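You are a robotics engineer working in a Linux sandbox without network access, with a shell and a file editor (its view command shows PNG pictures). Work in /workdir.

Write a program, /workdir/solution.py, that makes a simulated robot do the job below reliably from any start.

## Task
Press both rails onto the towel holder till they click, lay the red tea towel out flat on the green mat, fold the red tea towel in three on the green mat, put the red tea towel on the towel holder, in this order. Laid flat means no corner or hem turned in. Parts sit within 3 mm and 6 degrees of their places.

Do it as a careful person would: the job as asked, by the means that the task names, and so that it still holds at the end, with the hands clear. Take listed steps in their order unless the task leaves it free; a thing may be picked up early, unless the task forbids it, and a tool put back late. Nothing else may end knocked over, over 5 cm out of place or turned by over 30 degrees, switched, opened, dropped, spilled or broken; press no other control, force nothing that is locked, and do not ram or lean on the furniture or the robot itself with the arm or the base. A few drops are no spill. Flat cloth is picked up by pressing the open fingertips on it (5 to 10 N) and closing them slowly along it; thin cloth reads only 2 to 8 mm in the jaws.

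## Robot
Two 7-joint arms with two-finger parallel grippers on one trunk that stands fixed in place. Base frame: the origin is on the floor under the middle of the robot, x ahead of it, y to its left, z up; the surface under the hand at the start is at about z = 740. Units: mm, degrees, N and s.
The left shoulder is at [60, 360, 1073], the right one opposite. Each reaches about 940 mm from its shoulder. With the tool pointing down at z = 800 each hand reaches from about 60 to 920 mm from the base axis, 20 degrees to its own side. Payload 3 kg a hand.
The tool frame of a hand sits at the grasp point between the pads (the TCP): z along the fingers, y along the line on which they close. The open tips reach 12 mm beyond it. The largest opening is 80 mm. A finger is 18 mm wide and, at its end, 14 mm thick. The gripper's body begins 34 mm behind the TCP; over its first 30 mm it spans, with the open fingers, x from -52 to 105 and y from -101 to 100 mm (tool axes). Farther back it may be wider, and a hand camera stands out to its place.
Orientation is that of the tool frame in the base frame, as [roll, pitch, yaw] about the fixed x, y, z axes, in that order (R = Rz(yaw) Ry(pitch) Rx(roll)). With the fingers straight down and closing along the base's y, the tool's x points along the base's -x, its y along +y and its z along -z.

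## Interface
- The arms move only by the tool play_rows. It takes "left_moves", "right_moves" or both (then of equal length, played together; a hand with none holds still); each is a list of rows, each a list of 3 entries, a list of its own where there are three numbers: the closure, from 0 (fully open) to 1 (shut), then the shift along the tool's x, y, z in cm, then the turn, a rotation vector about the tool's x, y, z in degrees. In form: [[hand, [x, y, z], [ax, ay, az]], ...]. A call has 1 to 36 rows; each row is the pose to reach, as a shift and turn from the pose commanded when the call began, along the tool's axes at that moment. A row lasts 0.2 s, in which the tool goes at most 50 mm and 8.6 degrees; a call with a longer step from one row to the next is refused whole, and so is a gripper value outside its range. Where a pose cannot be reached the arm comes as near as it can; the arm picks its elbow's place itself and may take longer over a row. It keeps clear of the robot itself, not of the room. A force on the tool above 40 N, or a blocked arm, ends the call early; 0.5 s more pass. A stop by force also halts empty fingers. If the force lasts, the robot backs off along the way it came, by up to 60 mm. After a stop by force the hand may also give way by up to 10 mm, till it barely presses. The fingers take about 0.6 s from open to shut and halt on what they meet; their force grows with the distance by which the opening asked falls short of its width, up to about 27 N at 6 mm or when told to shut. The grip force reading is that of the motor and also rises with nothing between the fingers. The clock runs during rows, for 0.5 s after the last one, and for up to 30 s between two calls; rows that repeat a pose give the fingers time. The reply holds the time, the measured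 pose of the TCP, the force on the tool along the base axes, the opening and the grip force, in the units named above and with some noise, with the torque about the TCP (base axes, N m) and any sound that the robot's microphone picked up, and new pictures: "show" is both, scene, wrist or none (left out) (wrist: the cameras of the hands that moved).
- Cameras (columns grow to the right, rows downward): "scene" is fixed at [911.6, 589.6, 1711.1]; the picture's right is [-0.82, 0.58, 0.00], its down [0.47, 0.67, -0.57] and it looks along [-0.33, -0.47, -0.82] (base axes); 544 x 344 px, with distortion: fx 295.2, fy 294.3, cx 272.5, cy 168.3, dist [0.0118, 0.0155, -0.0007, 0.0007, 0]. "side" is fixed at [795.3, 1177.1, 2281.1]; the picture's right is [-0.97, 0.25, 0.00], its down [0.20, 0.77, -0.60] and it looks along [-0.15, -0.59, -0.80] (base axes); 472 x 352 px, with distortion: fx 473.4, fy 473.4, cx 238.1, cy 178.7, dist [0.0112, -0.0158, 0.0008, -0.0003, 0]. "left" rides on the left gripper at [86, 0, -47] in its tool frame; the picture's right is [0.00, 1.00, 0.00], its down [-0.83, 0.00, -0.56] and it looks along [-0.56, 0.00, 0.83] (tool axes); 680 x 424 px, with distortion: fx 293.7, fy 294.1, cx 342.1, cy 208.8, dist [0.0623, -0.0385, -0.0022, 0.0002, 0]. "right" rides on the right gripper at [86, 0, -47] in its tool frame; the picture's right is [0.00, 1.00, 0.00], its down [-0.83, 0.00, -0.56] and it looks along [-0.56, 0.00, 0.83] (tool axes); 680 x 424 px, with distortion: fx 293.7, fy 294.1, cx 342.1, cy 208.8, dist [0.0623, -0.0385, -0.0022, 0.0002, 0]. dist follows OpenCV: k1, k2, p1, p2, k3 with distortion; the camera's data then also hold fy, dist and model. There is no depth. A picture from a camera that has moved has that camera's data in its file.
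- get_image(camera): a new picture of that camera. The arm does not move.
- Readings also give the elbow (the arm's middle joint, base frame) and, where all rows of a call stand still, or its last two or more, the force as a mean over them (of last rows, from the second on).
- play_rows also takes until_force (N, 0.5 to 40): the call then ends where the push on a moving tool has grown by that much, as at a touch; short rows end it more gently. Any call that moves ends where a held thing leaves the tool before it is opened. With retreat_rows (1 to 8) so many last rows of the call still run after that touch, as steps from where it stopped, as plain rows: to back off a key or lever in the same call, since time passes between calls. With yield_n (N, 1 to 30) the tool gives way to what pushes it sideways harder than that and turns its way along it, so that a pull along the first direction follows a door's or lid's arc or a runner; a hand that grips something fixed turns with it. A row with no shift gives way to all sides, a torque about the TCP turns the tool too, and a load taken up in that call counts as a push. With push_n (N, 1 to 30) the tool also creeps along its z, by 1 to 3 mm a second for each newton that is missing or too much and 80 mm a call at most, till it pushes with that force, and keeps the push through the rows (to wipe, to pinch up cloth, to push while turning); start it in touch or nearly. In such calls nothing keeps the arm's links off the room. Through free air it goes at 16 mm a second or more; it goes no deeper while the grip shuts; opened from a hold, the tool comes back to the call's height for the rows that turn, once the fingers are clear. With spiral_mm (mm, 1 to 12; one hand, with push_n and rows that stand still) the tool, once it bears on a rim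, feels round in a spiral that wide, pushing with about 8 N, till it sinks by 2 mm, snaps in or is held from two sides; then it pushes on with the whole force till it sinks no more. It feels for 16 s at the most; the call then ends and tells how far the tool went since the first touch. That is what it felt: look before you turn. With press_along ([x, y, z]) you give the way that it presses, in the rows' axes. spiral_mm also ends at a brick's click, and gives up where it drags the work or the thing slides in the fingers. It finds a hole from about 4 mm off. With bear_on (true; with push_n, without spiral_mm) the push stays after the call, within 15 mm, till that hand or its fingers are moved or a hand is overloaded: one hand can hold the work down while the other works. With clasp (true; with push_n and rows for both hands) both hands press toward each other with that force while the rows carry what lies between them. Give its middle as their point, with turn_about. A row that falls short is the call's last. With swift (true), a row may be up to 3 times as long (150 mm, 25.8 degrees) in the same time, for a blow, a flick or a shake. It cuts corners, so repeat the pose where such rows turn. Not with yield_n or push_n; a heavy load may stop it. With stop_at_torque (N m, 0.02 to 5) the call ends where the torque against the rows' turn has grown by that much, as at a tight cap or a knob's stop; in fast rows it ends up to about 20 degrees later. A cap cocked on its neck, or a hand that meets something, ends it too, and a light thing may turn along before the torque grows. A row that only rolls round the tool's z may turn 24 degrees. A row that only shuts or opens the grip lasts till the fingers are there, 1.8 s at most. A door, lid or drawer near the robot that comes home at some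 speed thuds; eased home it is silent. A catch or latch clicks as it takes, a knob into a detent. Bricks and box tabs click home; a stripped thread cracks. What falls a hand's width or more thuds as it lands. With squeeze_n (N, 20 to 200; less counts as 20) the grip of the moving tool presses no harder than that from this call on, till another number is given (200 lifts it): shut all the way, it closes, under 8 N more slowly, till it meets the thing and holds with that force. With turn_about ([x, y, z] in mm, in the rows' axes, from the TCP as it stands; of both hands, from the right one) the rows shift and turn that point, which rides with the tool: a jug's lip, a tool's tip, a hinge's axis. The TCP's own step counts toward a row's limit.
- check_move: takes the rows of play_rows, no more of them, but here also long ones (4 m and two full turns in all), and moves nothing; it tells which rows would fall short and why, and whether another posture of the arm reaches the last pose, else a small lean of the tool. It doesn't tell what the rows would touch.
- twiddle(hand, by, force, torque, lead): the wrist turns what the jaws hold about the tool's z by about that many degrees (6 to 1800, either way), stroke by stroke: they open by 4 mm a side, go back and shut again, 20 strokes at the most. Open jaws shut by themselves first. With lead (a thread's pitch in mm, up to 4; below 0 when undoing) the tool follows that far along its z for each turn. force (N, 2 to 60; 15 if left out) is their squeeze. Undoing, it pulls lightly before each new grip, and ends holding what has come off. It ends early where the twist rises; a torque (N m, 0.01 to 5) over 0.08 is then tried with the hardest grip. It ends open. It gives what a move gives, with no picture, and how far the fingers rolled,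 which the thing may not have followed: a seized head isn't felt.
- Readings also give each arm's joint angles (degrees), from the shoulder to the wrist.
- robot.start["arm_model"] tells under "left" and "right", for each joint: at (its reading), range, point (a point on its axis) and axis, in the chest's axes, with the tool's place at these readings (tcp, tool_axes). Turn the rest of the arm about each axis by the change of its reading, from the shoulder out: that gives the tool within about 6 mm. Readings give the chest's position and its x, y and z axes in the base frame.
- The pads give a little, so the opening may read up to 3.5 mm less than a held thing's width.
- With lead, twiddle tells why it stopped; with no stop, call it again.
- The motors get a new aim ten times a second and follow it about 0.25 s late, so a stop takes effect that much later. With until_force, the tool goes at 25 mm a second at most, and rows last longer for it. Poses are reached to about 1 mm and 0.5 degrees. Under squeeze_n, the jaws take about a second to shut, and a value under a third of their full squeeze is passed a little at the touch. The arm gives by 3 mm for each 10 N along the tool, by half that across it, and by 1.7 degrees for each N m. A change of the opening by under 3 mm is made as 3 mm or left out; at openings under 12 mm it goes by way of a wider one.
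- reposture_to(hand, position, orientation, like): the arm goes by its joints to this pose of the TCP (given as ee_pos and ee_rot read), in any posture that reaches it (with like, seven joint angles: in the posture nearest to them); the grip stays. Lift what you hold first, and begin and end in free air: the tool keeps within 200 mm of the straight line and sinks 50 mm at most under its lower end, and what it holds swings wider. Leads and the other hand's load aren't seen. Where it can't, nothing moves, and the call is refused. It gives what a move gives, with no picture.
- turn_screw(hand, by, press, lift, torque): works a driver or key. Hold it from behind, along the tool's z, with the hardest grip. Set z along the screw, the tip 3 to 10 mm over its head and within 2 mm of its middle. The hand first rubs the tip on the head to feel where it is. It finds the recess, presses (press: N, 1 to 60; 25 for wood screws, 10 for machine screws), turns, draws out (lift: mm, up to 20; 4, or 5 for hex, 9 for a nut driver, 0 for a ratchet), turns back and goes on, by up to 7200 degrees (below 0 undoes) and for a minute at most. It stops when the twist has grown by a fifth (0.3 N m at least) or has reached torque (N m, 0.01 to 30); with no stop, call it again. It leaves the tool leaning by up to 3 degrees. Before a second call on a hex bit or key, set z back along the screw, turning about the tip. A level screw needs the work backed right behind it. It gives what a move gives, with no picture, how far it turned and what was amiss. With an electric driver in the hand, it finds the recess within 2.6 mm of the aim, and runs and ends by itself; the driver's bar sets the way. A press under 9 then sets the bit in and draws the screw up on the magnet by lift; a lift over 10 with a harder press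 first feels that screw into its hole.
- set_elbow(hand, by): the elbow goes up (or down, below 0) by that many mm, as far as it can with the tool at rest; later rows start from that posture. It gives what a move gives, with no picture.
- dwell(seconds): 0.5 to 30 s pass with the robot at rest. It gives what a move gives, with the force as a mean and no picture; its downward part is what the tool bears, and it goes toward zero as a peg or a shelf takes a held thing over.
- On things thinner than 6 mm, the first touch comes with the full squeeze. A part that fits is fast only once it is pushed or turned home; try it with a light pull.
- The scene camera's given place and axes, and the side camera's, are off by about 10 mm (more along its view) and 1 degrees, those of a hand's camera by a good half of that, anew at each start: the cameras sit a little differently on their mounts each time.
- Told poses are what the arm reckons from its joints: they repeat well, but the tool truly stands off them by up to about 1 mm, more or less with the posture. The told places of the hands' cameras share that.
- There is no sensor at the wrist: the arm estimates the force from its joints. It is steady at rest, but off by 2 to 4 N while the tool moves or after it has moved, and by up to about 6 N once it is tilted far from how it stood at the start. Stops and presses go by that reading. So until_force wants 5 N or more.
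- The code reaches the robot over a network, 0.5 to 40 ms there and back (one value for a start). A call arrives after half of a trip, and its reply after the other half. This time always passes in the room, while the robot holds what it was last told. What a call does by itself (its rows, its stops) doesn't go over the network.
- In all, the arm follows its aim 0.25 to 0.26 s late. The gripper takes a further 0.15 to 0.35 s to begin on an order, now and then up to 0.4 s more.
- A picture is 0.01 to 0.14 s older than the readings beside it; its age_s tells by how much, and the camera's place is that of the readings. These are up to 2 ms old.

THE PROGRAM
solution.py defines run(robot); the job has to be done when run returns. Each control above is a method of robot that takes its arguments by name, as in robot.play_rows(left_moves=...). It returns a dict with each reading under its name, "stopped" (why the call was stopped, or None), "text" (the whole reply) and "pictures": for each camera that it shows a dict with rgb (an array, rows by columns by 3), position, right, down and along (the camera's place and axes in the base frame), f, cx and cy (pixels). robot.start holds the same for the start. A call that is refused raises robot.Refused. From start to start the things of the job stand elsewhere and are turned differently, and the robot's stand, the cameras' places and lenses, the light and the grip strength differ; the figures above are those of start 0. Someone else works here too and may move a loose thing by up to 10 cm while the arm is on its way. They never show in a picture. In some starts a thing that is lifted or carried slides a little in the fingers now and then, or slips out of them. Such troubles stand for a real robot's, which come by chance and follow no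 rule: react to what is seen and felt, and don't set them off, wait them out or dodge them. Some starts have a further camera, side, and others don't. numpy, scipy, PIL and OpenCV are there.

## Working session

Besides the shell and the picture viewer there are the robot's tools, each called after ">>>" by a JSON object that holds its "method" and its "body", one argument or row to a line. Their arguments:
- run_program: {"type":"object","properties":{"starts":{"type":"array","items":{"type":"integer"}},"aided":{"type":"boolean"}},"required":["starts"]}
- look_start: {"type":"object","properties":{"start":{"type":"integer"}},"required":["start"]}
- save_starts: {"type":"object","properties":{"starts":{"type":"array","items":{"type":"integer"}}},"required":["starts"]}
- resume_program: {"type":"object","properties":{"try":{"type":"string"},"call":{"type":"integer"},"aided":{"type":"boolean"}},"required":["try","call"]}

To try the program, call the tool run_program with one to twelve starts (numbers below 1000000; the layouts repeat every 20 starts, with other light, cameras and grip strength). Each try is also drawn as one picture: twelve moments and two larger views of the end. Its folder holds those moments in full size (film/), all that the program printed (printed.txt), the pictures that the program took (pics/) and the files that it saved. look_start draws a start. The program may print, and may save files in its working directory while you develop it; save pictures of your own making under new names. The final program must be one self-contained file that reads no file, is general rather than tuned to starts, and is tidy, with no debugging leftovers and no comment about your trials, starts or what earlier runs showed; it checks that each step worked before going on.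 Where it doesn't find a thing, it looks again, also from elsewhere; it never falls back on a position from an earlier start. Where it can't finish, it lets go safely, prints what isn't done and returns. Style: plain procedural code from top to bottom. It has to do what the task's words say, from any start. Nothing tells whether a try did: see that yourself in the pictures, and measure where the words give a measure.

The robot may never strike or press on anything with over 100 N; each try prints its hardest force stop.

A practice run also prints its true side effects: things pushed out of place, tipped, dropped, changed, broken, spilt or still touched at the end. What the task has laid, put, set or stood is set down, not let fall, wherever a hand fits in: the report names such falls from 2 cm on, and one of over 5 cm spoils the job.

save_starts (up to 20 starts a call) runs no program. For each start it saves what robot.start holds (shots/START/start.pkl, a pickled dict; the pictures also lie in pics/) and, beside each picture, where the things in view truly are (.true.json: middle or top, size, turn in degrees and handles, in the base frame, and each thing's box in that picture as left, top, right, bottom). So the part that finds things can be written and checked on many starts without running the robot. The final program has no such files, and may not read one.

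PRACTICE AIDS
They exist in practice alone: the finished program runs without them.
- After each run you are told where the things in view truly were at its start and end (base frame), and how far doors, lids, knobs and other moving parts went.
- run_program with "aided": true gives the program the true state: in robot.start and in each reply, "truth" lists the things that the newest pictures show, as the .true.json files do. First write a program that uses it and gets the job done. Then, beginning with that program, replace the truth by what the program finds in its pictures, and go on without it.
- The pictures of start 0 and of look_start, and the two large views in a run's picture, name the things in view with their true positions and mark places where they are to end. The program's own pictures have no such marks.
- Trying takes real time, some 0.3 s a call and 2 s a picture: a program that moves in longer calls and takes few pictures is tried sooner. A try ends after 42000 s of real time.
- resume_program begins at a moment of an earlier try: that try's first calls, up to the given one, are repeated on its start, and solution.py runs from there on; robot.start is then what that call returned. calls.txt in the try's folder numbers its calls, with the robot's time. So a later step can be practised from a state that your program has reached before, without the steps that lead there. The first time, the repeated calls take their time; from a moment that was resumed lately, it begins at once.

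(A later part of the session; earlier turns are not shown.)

```bash
cd /workdir && ls && wc -l src/*.py && cat build.sh && cat src/10_head.py src/20_motion.py
```

```text
__pycache__
build.sh
dev
pics
runs
shots
solution.py
src
start0
   62 src/10_head.py
  206 src/20_motion.py
  240 src/30_vision.py
  248 src/40_rails.py
  226 src/50_cloth_vision.py
  270 src/60_cloth.py
   60 src/90_run.py
 1312 total
#!/bin/bash
# build.sh [dev [run-file]]
cd /workdir
if [ "$1" = dev ]; then
  { cat src/[1-8]*.py; cat ${2:-src/90_run.py}; echo "TRACE = 'survey look_at_holder take_bar set_down press_home mount_rail press_over_feet stand_up slide_holder look_at_towel choose_hem pinch smooth_out grip_tip hang_and_trail hang hang_and_lay shake_out lay_by_hem fold_towel lies_flat lies_folded carry_stack stow_towel on_holder do_job'.split()"; cat dev/hooks.py; } > solution.py
else cat src/[1-9]*.py > solution.py; fi
python3 -m py_compile solution.py && wc -l solution.py
"""Mounts the rails on the towel holder, spreads and folds the tea towel, and lays it on the holder.

Lengths are in mm and angles in degrees, in the robot's base frame.
"""
import itertools

import cv2
import numpy as np
from scipy.optimize import least_squares
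from scipy.spatial.transform import Rotation

TABLE = 740.0
MAT = (340.0, 510.0, 0.0)           # sizes: along a thing's own axis, across it, height
BOARD = (310.0, 220.0, 14.0)
BAR = (220.0, 18.0, 18.0)
BOARD_TOP = TABLE + BOARD[2]
FOOT = 30.0                         # a rail's bar stands on two feet of this height
FOOT_ALONG = 68.0
BAR_HEIGHT = BOARD_TOP + FOOT + BAR[2] / 2
SEAT = 100.0                        # from the holder's axis to a row of pegs
FEELING = [(0, 0, 0), (0, 1.7, 0), (0, -1.7, 0), (1.7, 0, 0), (-1.7, 0, 0), (0, 0, 1), (0, 0, -1), (1.7, 1.7, 0),
           (-1.7, -1.7, 0), (1.7, -1.7, 0), (-1.7, 1.7, 0), (0, 3.4, 0), (0, -3.4, 0), (3.4, 0, 0), (-3.4, 0, 0)]
TABLE_END = 612.0                   # how far the holder may go to the right of the mat's middle
FROM_INSIDE = 80.0                  # yaws round this one keep the right wrist away from the wall
LONG, SHORT = 450.0, 280.0          # the towel's hems
FOLDING = [(-10, 298), (160, 140), (112, 127), (68, 92), (42, 50), (33, 23)]      # from the lowest hem: onward, up
QUARTERS = np.array([[-1, -1], [-1, 1], [1, -1], [1, 1]])
RED = -1.15                         # tint level below which the towel begins
HANDS = ('left', 'right')
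SHOULDER = {'left': np.array([60.0, 360.0, 1073.0]), 'right': np.array([60.0, -360.0, 1073.0])}

state = {}                          # latest readings, grip orders and camera corrections


# ---------------------------------------------------------------- geometry

def unit(v):
    v = np.asarray(v, float)
    return v / max(np.linalg.norm(v), 1e-9)


def heading(v):
    return float(np.degrees(np.arctan2(v[1], v[0])))


def way(angle):
    return np.array([np.cos(np.radians(angle)), np.sin(np.radians(angle))])


def nearest_turn(angle, wanted, period=180):
    return (angle - wanted + period / 2) % period - period / 2 + wanted


def at(xy, z):
    return np.array([xy[0], xy[1], z], float)


def down(yaw=0.0, pitch=0.0, roll=0.0):
    """Fingers down, the camera's side away from `yaw`; pitch tips the fingers back under the camera."""
    return Rotation.from_euler('ZYX', [yaw, pitch, roll], degrees=True).as_matrix() @ np.diag([-1.0, 1.0, -1.0])


# ---------------------------------------------------------------- moving

def pose(hand):
    readings = state['readings']
    return (np.array(readings[hand + '_ee_pos'], float),
            Rotation.from_euler('xyz', readings[hand + '_ee_rot'], degrees=True).as_matrix())


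def gap(hand):
    return state['readings'][hand + '_width']


def holds(hand):
    return gap(hand) > 1.0 and state['opening'][hand] == 0


def spare_reach(hand, position, axes):
    """How much farther the arm could stretch or fold at this pose of the tool."""
    arm = position - 207 * axes[:, 2] - SHOULDER[hand]
    along = arm @ axes[:, 2]
    wrist = np.hypot(np.linalg.norm(arm - along * axes[:, 2]) - 88, along)
    return min(705 - wrist, wrist - 255)


def easy_yaw(hand, xy):
    """The yaw at which the wrist is near the middle of its range."""
    return heading(xy[:2] - SHOULDER[hand][:2]) + (-30 if hand == 'left' else 30)


def yaw_of(axes):
    return heading(axes[:2, 1]) - 90


def spun(axes, angle):
    return Rotation.from_euler('z', angle, degrees=True).as_matrix() @ axes


def leanings(hand, position, yaw):
    """Poses with the fingers down but pointing more and more outward or inward."""
    outward = unit(position[:2] - SHOULDER[hand][:2])
    return [(position, Rotation.from_rotvec([lean * outward[1], -lean * outward[0], 0], degrees=True).as_matrix() @ down(yaw))
            for lean in sorted(range(-30, 46, 5), key=abs)]


def pitchings(hand, position, yaw):
    """Poses with the fingertips level and the hand pitched more and more, as far as the table allows."""
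    return [(position, down(yaw, pitch)) for pitch in (0, -5, 5, -10, 10, -15, 15, -19, 20, 25, 30)]


def arm_balls(hand, position, axes):
    """Rows of middle and radius that stand for forearm, wrist and gripper at this pose, with the elbow up."""
    flange = position - 207 * axes[:, 2]
    arm = flange - SHOULDER[hand]
    outward = unit(arm - (arm @ axes[:, 2]) * axes[:, 2])
    wrist = flange - 88 * outward
    line, length = unit(wrist - SHOULDER[hand]), np.clip(np.linalg.norm(wrist - SHOULDER[hand]), 150, 715)
    along = (327 ** 2 - 393 ** 2 + length ** 2) / (2 * length)
    elbow = SHOULDER[hand] + along * line + np.sqrt(327 ** 2 - along ** 2) * unit([0, 0, 1] - line[2] * line)
    inner = np.cross(axes[:, 2], outward) * (1 if hand == 'left' else -1)
    balls = [(elbow + s * (wrist - elbow) + aside * inner, radius) for s, aside, radius in
             ((0, 0, 70), (0.2, 0, 62), (0.4, 15, 62), (0.55, 65, 42), (0.7, 80, 38), (0.85, 80, 42), (1, 80, 52), (1, 0, 52))]
    balls += [(position - back * axes[:, 2], 46) for back in (115, 160, 205, 250)]
    balls += [(position + axes @ [x, y, -62], 35) for x, y in ((0, -70), (0, -25), (0, 25), (0, 70), (72, 0), (-22, 0))]
    return np.array([np.r_[middle, radius] for middle, radius in balls])


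def arm_gap(one, other):
    return (np.linalg.norm(one[:, None, :3] - other[:, :3], axis=2) - one[:, None, 3] - other[:, 3]).min()


def easiest(options):
    """Of each hand's poses the first that lie within reach and keep the arms apart, and by how much they miss that."""
    rated = [[(min(spare_reach(hand, *option) - 8, 0), rank, arm_balls(hand, *option), option)
              for rank, option in enumerate(poses)] for hand, poses in options.items()]
    best = None
    for choice in itertools.product(*rated):
        misses, ranks, balls, poses = zip(*choice)
        miss = sum(misses) + (min(arm_gap(*balls) - 35, 0) if len(balls) == 2 else 0)
        if best is None or miss - 0.1 * sum(ranks) > best[0]:
            best = miss - 0.1 * sum(ranks), dict(zip(options, poses)), -miss
    return best[1:]


def leaning(hand, position, yaw):
    return easiest({hand: leanings(hand, position, yaw)})[0][hand]


def pitched(hand, position, yaw):
    return easiest({hand: pitchings(hand, position, yaw)})[0][hand]


def play(robot, rows, **options):
    """Plays rows of (position, axes, opening) in the base frame, one list for each hand that moves."""
    moves = {}
    for hand, poses in rows.items():
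        start, axes = pose(hand)
        moves[hand + '_moves'] = [[float(1 - opening / 80), ((position - start) @ axes / 10).tolist(),
                                   Rotation.from_matrix(axes.T @ turned).as_rotvec(degrees=True).tolist()]
                                  for position, turned, opening in poses]
    reply = state['readings'] = robot.play_rows(**moves, **options)
    for hand, poses in rows.items():
        state['opening'][hand] = poses[-1][2]
    heard = [line for line in reply['text'].splitlines() if line.startswith('heard')]
    state['clicks'] += any('snap' in line or 'click' in line for line in heard)
    return not reply['stopped']


def travel(robot, step=45, rest=0, **named):
    """Takes hands through equally many waypoints (position, axes[, opening]); False if it was stopped."""
    routes = {hand: named.pop(hand) for hand in HANDS if hand in named}
    last = {hand: pose(hand) + (state['opening'][hand],) for hand in routes}
    rows = {hand: [] for hand in routes}
    for goals in zip(*routes.values()):
        goals = {hand: (tuple(goal) + last[hand][2:])[:3] for hand, goal in zip(routes, goals)}
        shifts = {hand: goal[0] - last[hand][0] for hand, goal in goals.items()}
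        turns = {hand: Rotation.from_matrix(last[hand][1].T @ goal[1]).as_rotvec() for hand, goal in goals.items()}
        count = int(0.99 + max(max(np.linalg.norm(shifts[hand]) / step, np.degrees(np.linalg.norm(turns[hand])) / 8)
                               for hand in routes))
        for hand, goal in goals.items():
            rows[hand] += [(last[hand][0] + s * shifts[hand],
                            last[hand][1] @ Rotation.from_rotvec(s * turns[hand]).as_matrix(), goal[2])
                           for s in np.arange(1, count + 1) / count]
        last = goals
    rows = {hand: poses + [last[hand]] * max(rest, not poses) for hand, poses in rows.items()}
    if not play(robot, {hand: poses[:36] for hand, poses in rows.items()}, **named):
        return False
    remaining = {hand: poses[36:] for hand, poses in rows.items() if len(poses) > 36}
    return not remaining or travel(robot, 49, **remaining, **named)


def let_go(robot, hands, opening=50, rise=70):
    here = {hand: pose(hand) for hand in hands}
    play(robot, {hand: [(position, axes, opening)] for hand, (position, axes) in here.items()})
    travel(robot, **{hand: [(position + [0, 0, 15], axes), (position + [0, 0, rise], axes)]
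                     for hand, (position, axes) in here.items()})


def parked(hand):
    return at((400, 480 if hand == 'left' else -370), 1060), down(0, 10), 14


def viewpoint(hand, xy, yaw, height):
    """The pose from which the hand's camera sees a place on the table past the nearly shut fingers."""
    for pitch in range(23, -26, -4):
        axes = down(yaw, pitch)
        sight = axes @ [-0.39, 0, 0.92]
        position = at(xy, TABLE) + sight * height / sight[2] - axes @ [86, 0, -47]
        if spare_reach(hand, position, axes) > 10:
            break
    return position, axes, 14


def raise_elbow(robot, hand):
    """Brings an elbow that has swung out sideways back over the arm."""
    outward = unit(pose(hand)[0][:2] - SHOULDER[hand][:2])
    elbow = np.array(state['readings'][hand + '_elbow'])[:2] - SHOULDER[hand][:2]
    if abs(elbow @ [-outward[1], outward[0]]) > 140:
        state['readings'] = robot.set_elbow(hand=hand, by=250)


def drawn_apart(places):
    """The two hands' places, moved out to their own sides till one arm can pass the other."""
    left, right = places['left'], places['right']
    low = min(right[1], max((left[1] + right[1]) / 2 - 170, -400))
    return {hand: np.array([max(places[hand][0], 370), y, places[hand][2]])
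            for hand, y in zip(HANDS, (max(left[1], low + 340), low))}


def go(robot, **goals):
    """Moves empty hands to one pose each, above the rails, clear of each other and with the wrists within their range."""
    starts = {hand: at(pose(hand)[0], max(pose(hand)[0][2], 850)) for hand in goals}
    leaving, nearing = starts, {hand: at(goal[0], max(goal[0][2], 850)) for hand, goal in goals.items()}
    if len(goals) == 2:
        leaving, nearing = drawn_apart(leaving), drawn_apart(nearing)
    routes = {}
    for hand, goal in goals.items():
        position, axes = pose(hand)
        turn = (nearest_turn(yaw_of(goal[1]), easy_yaw(hand, goal[0]), 360)
                - nearest_turn(yaw_of(axes), easy_yaw(hand, position), 360))
        halfway = Rotation.from_matrix([spun(axes, turn / 2), spun(goal[1], -turn / 2)]).mean().as_matrix()
        routes[hand] = [(starts[hand], axes), (leaving[hand], axes), ((leaving[hand] + nearing[hand]) / 2, halfway, goal[2]),
                        (nearing[hand], goal[1]), goal]
    arrived = travel(robot, rest=1, **routes)
    for hand, goal in goals.items():
        raise_elbow(robot, hand)
        arrived &= np.linalg.norm(pose(hand)[0] - goal[0]) < 25
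    return arrived


def go_alone(robot, hand, goal):
    """Moves one hand to a pose while the other, unless it holds something, stands aside."""
    other = HANDS[hand == 'left']
    if holds(other) or np.linalg.norm(pose(other)[0] - parked(other)[0]) < 30:
        return go(robot, **{hand: goal})
    return go(robot, **{hand: goal, other: parked(other)})


def photo(robot, hand):
    return make_view(robot.get_image(camera=hand)['pictures'][hand], hand, *pose(hand), gap(hand))


def look(robot, hand, xy, yaw, height):
    go_alone(robot, hand, viewpoint(hand, xy, yaw, height))
    return photo(robot, hand)
```

```bash
cd /workdir && cat src/30_vision.py
```

```text
# ---------------------------------------------------------------- pictures

def camera(view, correction=None):
    """Place and axes of a hand camera, with the error of its mount taken out."""
    error = state['mount'][view['hand']] if correction is None else correction
    axes = np.array([view['right'], view['down'], view['along']], float)
    return view['position'] + error[:3] @ axes, Rotation.from_rotvec(error[3:], degrees=True).as_matrix() @ axes


def project(view, points, correction=None):
    place, axes = camera(view, correction)
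    q = (np.reshape(points, (-1, 3)) - place) @ axes.T
    depth = np.maximum(q[:, 2], 0.5 * np.hypot(q[:, 0], q[:, 1]) + 1e-6)
    x, y = q[:, 0] / depth, q[:, 1] / depth
    k1, k2, p1, p2, k3 = view['dist']
    r2 = np.minimum(x * x + y * y, 2.2)
    stretch = 1 + k1 * r2 + k2 * r2 ** 2 + k3 * r2 ** 3
    u = view['f'] * (x * stretch + 2 * p1 * x * y + p2 * (r2 + 2 * x * x)) + view['cx']
    v = view['fy'] * (y * stretch + p1 * (r2 + 2 * y * y) + 2 * p2 * x * y) + view['cy']
    return np.c_[u, v]


def sample(image, pixels):
    pixels = np.asarray(pixels, np.float32)
    return cv2.remap(image, pixels[..., 0], pixels[..., 1], cv2.INTER_LINEAR,
                     borderMode=cv2.BORDER_CONSTANT, borderValue=(np.nan,) * 3)


def make_view(picture, hand, position, axes, width):
    """Adds `tint`, a green-against-magenta index that shade leaves alone, blank where the fingers show."""
    view = dict(picture, hand=hand)
    view.setdefault('fy', view['f'])
    view.setdefault('dist', np.zeros(5))
    logs = np.log(cv2.GaussianBlur(np.asarray(view['rgb'], np.float32), (0, 0), 0.7) + 4)
    hidden = np.zeros(logs.shape[:2], np.uint8)
    for side in (1, -1):
        finger = np.array([[x, side * (width / 2 + y), z] for x in (-10, 10) for y, z in
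                           ((-1, 12), (15, 12), (-1, -36), (30, -36))])
        hull = cv2.convexHull(project(view, position + finger @ axes.T).astype(np.int32))
        cv2.fillConvexPoly(hidden, hull, 1)
    logs[cv2.dilate(hidden, np.ones((25, 25))) > 0] = np.nan
    view['logs'] = logs
    view['tint'] = 2 * logs[..., 1] - logs[..., 0] - logs[..., 2]
    return view


def plan_grid(low, high, step):
    xs, ys = np.arange(low[0], high[0], step), np.arange(low[1], high[1], step)
    return np.stack(np.meshgrid(xs, ys, indexing='ij'), -1)


def plan(view, layer, grid, z):
    """A layer of the picture as seen from straight above, true for what lies at height z."""
    points = np.concatenate([grid, np.full(grid.shape[:2] + (1,), z)], -1)
    return sample(view[layer], project(view, points).reshape(grid.shape))


def smooth(image):
    return cv2.GaussianBlur(image, (3, 3), 0)


def disc(size):
    return cv2.getStructuringElement(cv2.MORPH_ELLIPSE, (size, size))


def blobs(mask, least):
    """Masks of the connected patches of at least that many cells, the largest first."""
    count, labels, stats, _ = cv2.connectedComponentsWithStats(mask.astype(np.uint8))
    order = sorted(range(1, count), key=lambda k: -stats[k, 4])
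    return [labels == k for k in order if stats[k, 4] >= least]


def learn_tints(view):
    """Notes the tints of table and mat, which set the scale for this camera."""
    tint = plan(view, 'tint', plan_grid((330, -500), (780, 500), 5), TABLE)
    tint = tint[np.isfinite(tint)]
    green = np.median(tint[tint > np.percentile(tint, 95) - 0.15])
    wood = tint[np.abs(tint - (green - 0.37)) < 0.08]
    if len(wood) < 0.1 * len(tint):
        return False
    state['tints'][view['hand']] = np.median(wood), green
    return True


def levels(view, grid, z):
    """Tint from above on the scale of table 0 and mat 1: the board is 0.3, a rail -0.6, the towel -2."""
    wood, green = state['tints'][view['hand']]
    return (plan(view, 'tint', grid, z) - wood) / (green - wood)


# ---------------------------------------------------------------- rigid things

def make_box(xy, z, yaw, size, edge, swell):
    """`edge` is 1 where the tint falls on leaving the thing, -1 where it rises, 0 where it may do either.

    `swell` is by how many pixels blur makes the thing look larger than it is.
    """
    return {'xy': np.array(xy, float), 'z': z, 'yaw': yaw, 'size': np.array(size), 'edge': edge, 'swell': swell}


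def box_points(box, local):
    turn = np.array([way(box['yaw']), way(box['yaw'] + 90)])
    return np.c_[box['xy'] + local[:, :2] @ turn, box['z'] + local[:, 2]]


def find_edges(view, box, reach):
    """Points of the box's outline, the pixels where the picture has an edge near them, and its normals."""
    corners = np.array([[a, b, c] for a in (-.5, .5) for b in (-.5, .5) for c in (-.5, .5)]) * box['size']
    place, _ = camera(view)
    rays = box_points(box, corners) - place
    ring = corners[cv2.convexHull((1000 * rays[:, :2] / rays[:, 2:]).astype(np.float32), returnPoints=False)[:, 0]]
    local, onward = [], []
    for a, b in zip(ring, np.roll(ring, -1, 0)):
        length = np.linalg.norm(b - a)
        if length > 10 and abs(b[2] - a[2]) < 1:
            for s in np.linspace(5, length - 5, max(int(length / 7), 5)):
                local.append(a + (b - a) * s / length)
                onward.append((b - a) / length)
    local, onward = np.array(local), np.array(onward)
    pixels = project(view, box_points(box, local))
    along = project(view, box_points(box, local + onward)) - pixels
    along /= np.maximum(np.linalg.norm(along, axis=1, keepdims=True), 1e-9)
    normals = along[:, ::-1] * [1, -1]
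    inward = project(view, box_points(box, 0.98 * local)) - pixels
    normals *= -np.sign(np.sum(normals * inward, 1, keepdims=True))
    steps = np.arange(-reach - 2, reach + 2.1, 0.5)
    profile = np.mean([sample(view['tint'], (pixels + k * along)[:, None] + steps[None, :, None] * normals[:, None])
                       for k in (-2, -1, 0, 1, 2)], 0)
    fall = profile[:, :-6] - profile[:, 6:]
    fall = np.nan_to_num(fall * box['edge'] if box['edge'] else np.abs(fall))
    best = np.clip(fall.argmax(1), 1, fall.shape[1] - 2)
    rows = np.arange(len(best))
    before, peak, after = (fall[rows, best + k] for k in (-1, 0, 1))
    offset = steps[3:-3][best] + 0.25 * (before - after) / np.minimum(before - 2 * peak + after, -1e-6)
    wood, green = state['tints'][view['hand']]
    good = np.isfinite(profile).all(1) & (peak >= np.maximum(before, after))
    good &= peak > (0.22 if box['edge'] else 0.07) * (green - wood)
    if box['edge'] >= 0:
        good &= np.nan_to_num(profile).min(1) > wood - 0.3 * (green - wood)
    return local[good], (pixels + offset[:, None] * normals)[good], normals[good]


def fit_boxes(views, boxes, reaches, calibrate=False, free_height=False):
    """Moves the boxes, and the camera's mount if asked, till their outlines meet the edges in the views."""
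    hand = views[0]['hand']
    for reach in reaches:
        seen = [(view, k) + find_edges(view, box, reach) for view in views for k, box in enumerate(boxes)]
        mount = state['mount'][hand]

        def moved(x, k):
            box, change = boxes[k], x[6 + 5 * k:]
            return dict(box, xy=box['xy'] + change[:2], yaw=box['yaw'] + change[2],
                        z=box['z'] + change[3] * free_height, swell=box['swell'] + change[4] * free_height)

        def misses(x, view, k, local, pixels, normals):
            box = moved(x, k)
            shown = project(view, box_points(box, local), mount + x[:6] * calibrate)
            return np.sum((shown - pixels) * normals, 1) + box['swell']

        def residuals(x):
            priors = [(mount + x[:6]) * calibrate / [5, 5, 5, 0.6, 0.6, 0.6], x * 0.01]
            return np.concatenate([misses(x, *s) for s in seen] + priors)

        x = least_squares(residuals, np.zeros(6 + 5 * len(boxes)), loss='cauchy', f_scale=max(reach / 6, 0.7),
                          max_nfev=25).x
        support = [sum(int(np.sum(np.abs(misses(x, *s)) < 1.5)) for s in seen if s[1] == k) for k in range(len(boxes))]
        fitted = [moved(x, k) for k in range(len(boxes))]
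        for box, new, count in zip(boxes, fitted, support):
            box.update(new, support=count * 7 / (2 * len(views) * (box['size'][0] + box['size'][1])))
        state['mount'][hand] = mount + x[:6] * calibrate


def best_rectangle(image, contrast, grid, size, yaws):
    """Share of its rim that shows, place and yaw of the rectangle at whose rim the image falls off most evenly."""
    step = grid[1, 0, 0] - grid[0, 0, 0]
    slope = np.nan_to_num(2 * np.array(np.gradient(image)))
    slope = (slope / np.maximum(np.hypot(*slope), contrast)).astype(np.float32)
    half = int(np.hypot(size[0], size[1]) / 2 / step) + 2
    cells = plan_grid((-half, -half), (half + 1, half + 1), 1) * step
    best = (-np.inf, None, None)
    for yaw in yaws:
        along, across = cells @ way(yaw), cells @ way(yaw + 90)
        past_end, past_side = np.abs(along) - size[0] / 2, np.abs(across) - size[1] / 2
        rim = np.abs(np.maximum(past_end, past_side)) < step
        outward = np.where((past_end > past_side)[..., None], np.sign(along)[..., None] * way(yaw),
                           np.sign(across)[..., None] * way(yaw + 90))
        score = -sum(cv2.filter2D(slope[k], -1, outward[..., k] * rim / rim.sum(), borderType=cv2.BORDER_CONSTANT)
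                     for k in (0, 1))
        cell = np.unravel_index(score.argmax(), score.shape)
        if score[cell] > best[0]:
            best = (score[cell], grid[cell], yaw)
    return best


def spot_mat(views):
    grid = plan_grid((150, -650), (950, 650), 6)
    green = np.fmax.reduce([np.clip(levels(view, grid, TABLE), 0.45, 0.8) for view in views])
    score, xy, yaw = best_rectangle(smooth(green), 0.15, grid, MAT, np.arange(-20, 21, 2.0))
    return make_box(xy, TABLE, yaw, MAT, 1, -0.5) if score > 0.3 else None


def spot_board(view):
    grid = plan_grid((150, -900), (1000, 350), 4)
    level = levels(view, grid, BOARD_TOP)
    rails, green = (cv2.dilate(mask.astype(np.uint8), disc(3)) > 0 for mask in (level < -0.3, level > 0.65))
    level[green], level[rails] = 0, np.nan
    score, xy, yaw = best_rectangle(np.maximum(smooth(level), 0), 0.08, grid, BOARD, np.arange(0, 180, 3.0))
    return make_box(xy, BOARD_TOP - BOARD[2] / 2, yaw, BOARD, 0, 0.6) if score > 0.33 else None


def spot_rails(view, around):
    """The rails' bars near a place; `feet` is the way to which a bar that lies on its side has its feet."""
    grid = plan_grid(around - 330, around + 330, 1.5)
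    level = levels(view, grid, BAR_HEIGHT)
    cloth = cv2.dilate(cv2.morphologyEx((level < RED).astype(np.uint8), cv2.MORPH_CLOSE, disc(11)), disc(5))
    dark = cv2.morphologyEx(((level < -0.28) & (cloth == 0)).astype(np.uint8), cv2.MORPH_OPEN, disc(5))
    rails = []
    for blob in blobs(dark, 800):
        points = grid[cv2.morphologyEx(blob.astype(np.uint8), cv2.MORPH_OPEN, disc(7)) > 0]
        if not 600 < len(points) < 4200:
            continue
        axis = np.linalg.eigh(np.cov(points.T))[1][:, 1]
        side = np.array([-axis[1], axis[0]])
        along, across = points @ axis, points @ side
        xy = axis * (along.min() + along.max()) / 2 + side * np.median(across)
        past_ends = xy + np.outer([-1, 1], axis) * (np.ptp(along) / 2 + 7)
        if not 160 < np.ptp(along) < 250 or np.ptp(across) > 70 or np.isnan(levels(view, past_ends[None], BAR_HEIGHT)).any():
            continue
        place, _ = camera(view)
        scale = (BAR[0] + 2.5) / np.ptp(along)
        rough = make_box(place[:2] + (xy - place[:2]) * scale, place[2] + (BAR_HEIGHT - place[2]) * scale,
                         heading(axis), BAR, -1, -0.7)
        rough['feet'] = side * np.sign(across.mean() - np.median(across))
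        fine = dict(rough)
        fit_boxes([view], [fine], (6, 3), free_height=True)
        agreed = fine['support'] > 0.7 and np.linalg.norm(fine['xy'] - rough['xy']) < 5 and abs(fine['z'] - rough['z']) < 13
        rail = dict(fine, z=(fine['z'] + rough['z']) / 2) if agreed else rough
        if TABLE - 5 < rail['z'] < BAR_HEIGHT + 25:
            rails.append(rail)
    return rails
```

```bash
cd /workdir && cat src/40_rails.py
```

```text
# ---------------------------------------------------------------- finding the workplace

def survey(robot):
    """Finds mat and holder, and learns from their edges how each hand's camera sits."""
    for x, spread_y in ((520, 280), (430, 200), (620, 330)):
        go(robot, left=viewpoint('left', (x, spread_y), 0, 480), right=viewpoint('right', (x, -spread_y), 0, 480))
        views = {hand: [photo(robot, hand)] for hand in HANDS}
        if all([learn_tints(views[hand][0]) for hand in HANDS]):
            mat, board = spot_mat([views[hand][0] for hand in HANDS]), spot_board(views['right'][0])
            if mat and board:
                break
    else:
        return False
    beside = mat['xy'] + [0, 190]
    for turn, height, left_yaw in ((0, 400, -85), (90, 330, 35)):
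        go(robot, left=viewpoint('left', beside, left_yaw, 320),
           right=viewpoint('right', board['xy'], nearest_turn(board['yaw'] + turn, FROM_INSIDE), height))
        for hand in HANDS:
            views[hand].append(photo(robot, hand))
    latest = spot_board(views['right'][-1])
    unmoved = latest and np.linalg.norm(latest['xy'] - board['xy']) < 22
    fit_boxes(views['right'], [mat, latest] if unmoved else [mat], (16, 8, 4), calibrate=True)
    fit_boxes(views['left'], [dict(mat)], (16, 8, 4), calibrate=True)
    state['mat'], state['board'], state['rails'] = mat, latest or board, []
    return True


def board_under(rails):
    """Where the board is if both rails stand in their places on it, since they hide its sides then."""
    if len(rails) != 2:
        return None
    yaw = (rails[0]['yaw'] + nearest_turn(rails[1]['yaw'], rails[0]['yaw'])) / 2
    apart = rails[0]['xy'] - rails[1]['xy']
    if abs(apart @ way(yaw)) > 8 or abs(np.linalg.norm(apart) - 2 * SEAT) > 9 or abs(yaw - rails[0]['yaw']) > 2:
        return None
    return dict(state['board'], xy=(rails[0]['xy'] + rails[1]['xy']) / 2, yaw=yaw)


def look_at_holder(robot):
    """Measures the board and its two rails anew; False if they can't be seen from anywhere."""
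    for turn, height in ((90, 355), (90, 385), (0, 450), (90, 500), (90, 370)):
        known = state['board']
        view = look(robot, 'right', known['xy'], nearest_turn(known['yaw'] + turn, FROM_INSIDE), height)
        rails = spot_rails(view, known['xy'])
        board = board_under(rails)
        if not board:
            board = spot_board(view)
            if not board:
                continue
            fit_boxes([view], [board], (8, 4))
        board['yaw'] = nearest_turn(board['yaw'], known['yaw'])
        state['board'] = board
        if len(rails) == 2 and np.linalg.norm(board['xy'] - known['xy']) < 20:
            state['rails'] = rails
            return True
    return False


# ---------------------------------------------------------------- the rails

def on_board(xy):
    """A place along and across the holder's axis."""
    board = state['board']
    return (xy - board['xy']) @ np.array([way(board['yaw']), way(board['yaw'] + 90)]).T


def surface(xy):
    return BOARD_TOP if np.all(np.abs(on_board(xy)) < np.array(BOARD[:2]) / 2) else TABLE


def stands(rail):
    """Whether the bar is as high as it is on its feet."""
    return rail['z'] > surface(rail['xy']) + FOOT - 1


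def seat_of(rail):
    """1 or -1 for a rail that stands at one of its two places, else 0."""
    along, across = on_board(rail['xy'])
    skew = nearest_turn(rail['yaw'] - state['board']['yaw'], 0)
    there = abs(along) < 12 and abs(abs(across) - SEAT) < 10 and abs(skew) < 6 and stands(rail)
    return int(np.sign(across)) if there else 0


def take_bar(robot, hand, rail, offset, yaw, z):
    """Grips a rail's bar from above, `offset` from its middle toward `yaw`, unless it has been moved."""
    xy, axes = rail['xy'] + offset * way(yaw), down(yaw)
    go(robot, **{hand: (at(xy, 885), axes, 44)})
    again = dict(rail)
    fit_boxes([photo(robot, hand)], [again], (14, 6))
    shift = again['xy'] - rail['xy']
    if again['support'] < 0.2 or abs(shift @ way(yaw + 90)) > 6 or abs(shift @ way(yaw)) > 22:
        return False
    travel(robot, **{hand: [(at(xy, z + 28), axes)]})
    travel(robot, step=8, until_force=10, **{hand: [(at(xy, z), axes)]})
    if pose(hand)[0][2] < z + 4:
        play(robot, {hand: [(at(xy, z), axes, 0)]})
        if 14 < gap(hand) < 22:
            return True
    let_go(robot, [hand], 44)
    return False


def set_down(robot, hand, lowest):
    """Lowers what the hand holds till it bears, and tells the height reached."""
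    position, axes = pose(hand)
    travel(robot, step=4, until_force=6, **{hand: [(at(position, lowest), axes)]})
    return pose(hand)[0][2]


def press_home(robot, clicks):
    """Pushes the held rail straight down; True if it has clicked since there had been that many clicks."""
    for force in (22, 30, 30):
        play(robot, {'right': [pose('right') + (0,)] * 7}, push_n=force)
        if state['clicks'] > clicks or gap('right') < 10:
            break
    return state['clicks'] > clicks


def mount_rail(robot, rail, side):
    """Sets a standing rail over one row of pegs, feels for them, and presses it home; True if it clicked."""
    board = state['board']
    yaw = nearest_turn(rail['yaw'], easy_yaw('right', rail['xy']))
    seated = BAR_HEIGHT - 6
    if not take_bar(robot, 'right', rail, 0, yaw, seated - BOARD_TOP + surface(rail['xy'])):
        return False
    clicks = state['clicks']
    start, axes = pose('right')
    seat = board['xy'] + side * SEAT * way(board['yaw'] + 90)
    seat_yaw = nearest_turn(board['yaw'], yaw)
    clear = seated + (19 if side * on_board(rail['xy'])[1] > 0 else 56)
    travel(robot, step=25, right=[(at(start, clear), axes), (at(seat, clear), down(seat_yaw))])
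    for along, across, turn in FEELING:
        if gap('right') < 10:
            break
        xy, axes = seat + along * way(seat_yaw) + across * way(seat_yaw + 90), down(seat_yaw + turn)
        travel(robot, rest=1, right=[(at(pose('right')[0], seated + 19), axes), (at(xy, seated + 18), axes)])
        height = set_down(robot, 'right', seated - 18)
        if height < seated + 6 and gap('right') > 10:
            press_home(robot, clicks)
            break
    else:
        beside = seat - side * 50 * way(board['yaw'] + 90)
        travel(robot, step=20, right=[(at(seat, seated + 22), axes), (at(beside, seated + 22), axes)])
        set_down(robot, 'right', seated - 18)
    let_go(robot, ['right'], 44)
    return state['clicks'] > clicks


def stand_up(robot, rail):
    """Passes a rail that lies on its side to the left hand, which takes it from behind and stands it on the mat."""
    feet = heading(rail['feet'])
    yaw = nearest_turn(feet + 90, easy_yaw('right', rail['xy']))
    offset = -95 * np.sign(way(yaw) @ way(feet + 90))
    if not take_bar(robot, 'right', rail, offset, yaw, max(rail['z'], TABLE + 14)):
        return
    middle = np.array([min(state['mat']['xy'][0], 520) + 40, state['mat']['xy'][1] + 40, 860])
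    tip = Rotation.from_euler('y', 30, degrees=True).as_matrix()
    giving = middle + [0, -95, 0], tip @ down(nearest_turn(yaw - feet, 0, 360))
    taking = Rotation.from_euler('y', -60, degrees=True).as_matrix() @ down(-90)
    grip = middle + [0, 95, 0]
    position, axes = pose('right')
    travel(robot, step=30, right=[(at(position, 845), axes), giving])
    if gap('right') > 10:
        travel(robot, left=[(grip - 110 * taking[:, 2] + [0, 90, 30], taking, 60), (grip - 60 * taking[:, 2], taking)])
        travel(robot, step=10, until_force=10, left=[(grip + 2 * taking[:, 2], taking)])
        play(robot, {'left': [pose('left') + (0,)]})
    if gap('right') > 10 and not 14 < gap('left') < 22:
        play(robot, {'left': [pose('left') + (60,)]})
        travel(robot, left=[(grip - 80 * taking[:, 2], taking), parked('left')])
        travel(robot, step=30, right=[(at(position, 845), axes), (position + [0, 0, 10], axes)])
        set_down(robot, 'right', position[2] - 3)
        let_go(robot, ['right'], 44)
        return
    play(robot, {'right': [pose('right') + (60,)]})
    travel(robot, right=[(giving[0] - 70 * giving[1][:, 2], giving[1]), parked('right')])
    if gap('left') > 10:
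        standing = TABLE + FOOT + BAR[2] / 2
        travel(robot, step=30, left=[(at(grip, 850), down(-90)), (at(grip, standing + 12), down(-90))])
        set_down(robot, 'left', standing - 10)
        let_go(robot, ['left'], 50)


def look_for_rails(robot):
    """Both rails, on the holder or, failing that, with one of them on the mat."""
    if look_at_holder(robot):
        return state['rails']
    rails = []
    for xy in (state['board']['xy'], state['mat']['xy']):
        for rail in spot_rails(look(robot, 'right', xy, 0, 400), xy):
            if all(np.linalg.norm(rail['xy'] - other['xy']) > 15 for other in rails):
                rails.append(rail)
    return rails


def mount_rails(robot):
    clicked = set()
    for _ in range(10):
        rails = look_for_rails(robot)
        seats = [seat_of(rail) for rail in rails]
        if len(rails) == 2:
            clicked &= set(seats)
        if len(clicked) == 2:
            return True
        waiting = [(rail, seat) for rail, seat in zip(rails, seats) if seat not in clicked]
        if not waiting:
            continue
        rail, seat = max(waiting, key=lambda item: (stands(item[0]), item[1] != 0))
        if not stands(rail):
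            stand_up(robot, rail)
            continue
        others = [on_board(other['xy'])[1] for other in rails if other is not rail]
        side = seat or -sum(seats) or (1 if on_board(rail['xy'])[1] > np.mean(others or [0]) else -1)
        if mount_rail(robot, rail, side):
            clicked.add(side)
    return False


def slide_holder(robot, xy, yaw):
    """Slides the holder over the table by one of its mounted rails; True once it is seen there."""
    for _ in range(4):
        board = state['board']
        turn = nearest_turn(yaw - board['yaw'], 0)
        if np.linalg.norm(xy - board['xy']) < 12 and abs(turn) < 6:
            return True
        rail = max(state['rails'], key=lambda rail: rail['xy'][1])
        grip_yaw = nearest_turn(rail['yaw'], easy_yaw('right', rail['xy']) - turn / 2)
        if take_bar(robot, 'right', rail, 0, grip_yaw, BAR_HEIGHT):
            start = pose('right')[0]
            arm = start[:2] - board['xy']
            route = [(at(board['xy'] + s * (xy - board['xy']) + np.linalg.norm(arm) * way(heading(arm) + s * turn),
                         start[2]), down(grip_yaw + s * turn)) for s in (0.25, 0.5, 0.75, 1)]
            travel(robot, step=14, right=route)
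            let_go(robot, ['right'], 44)
            board.update(xy=np.array(xy), yaw=board['yaw'] + turn)
        if not look_at_holder(robot):
            return False
    return False


def clear_mat(robot):
    """Slides the holder away from the mat till the hands and the towel have room."""
    board, middle = state['board'], state['mat']['xy'][1]
    extent = np.abs([way(board['yaw'])[1], way(board['yaw'] + 90)[1]])
    rails, plate = extent @ [BAR[0] / 2, SEAT + BAR[1] / 2], extent @ BOARD[:2] / 2
    farthest = max(min(middle - 280 - rails, middle - 245 - plate), middle - TABLE_END + plate)
    return slide_holder(robot, np.array([board['xy'][0], min(board['xy'][1], farthest)]), board['yaw'])
```

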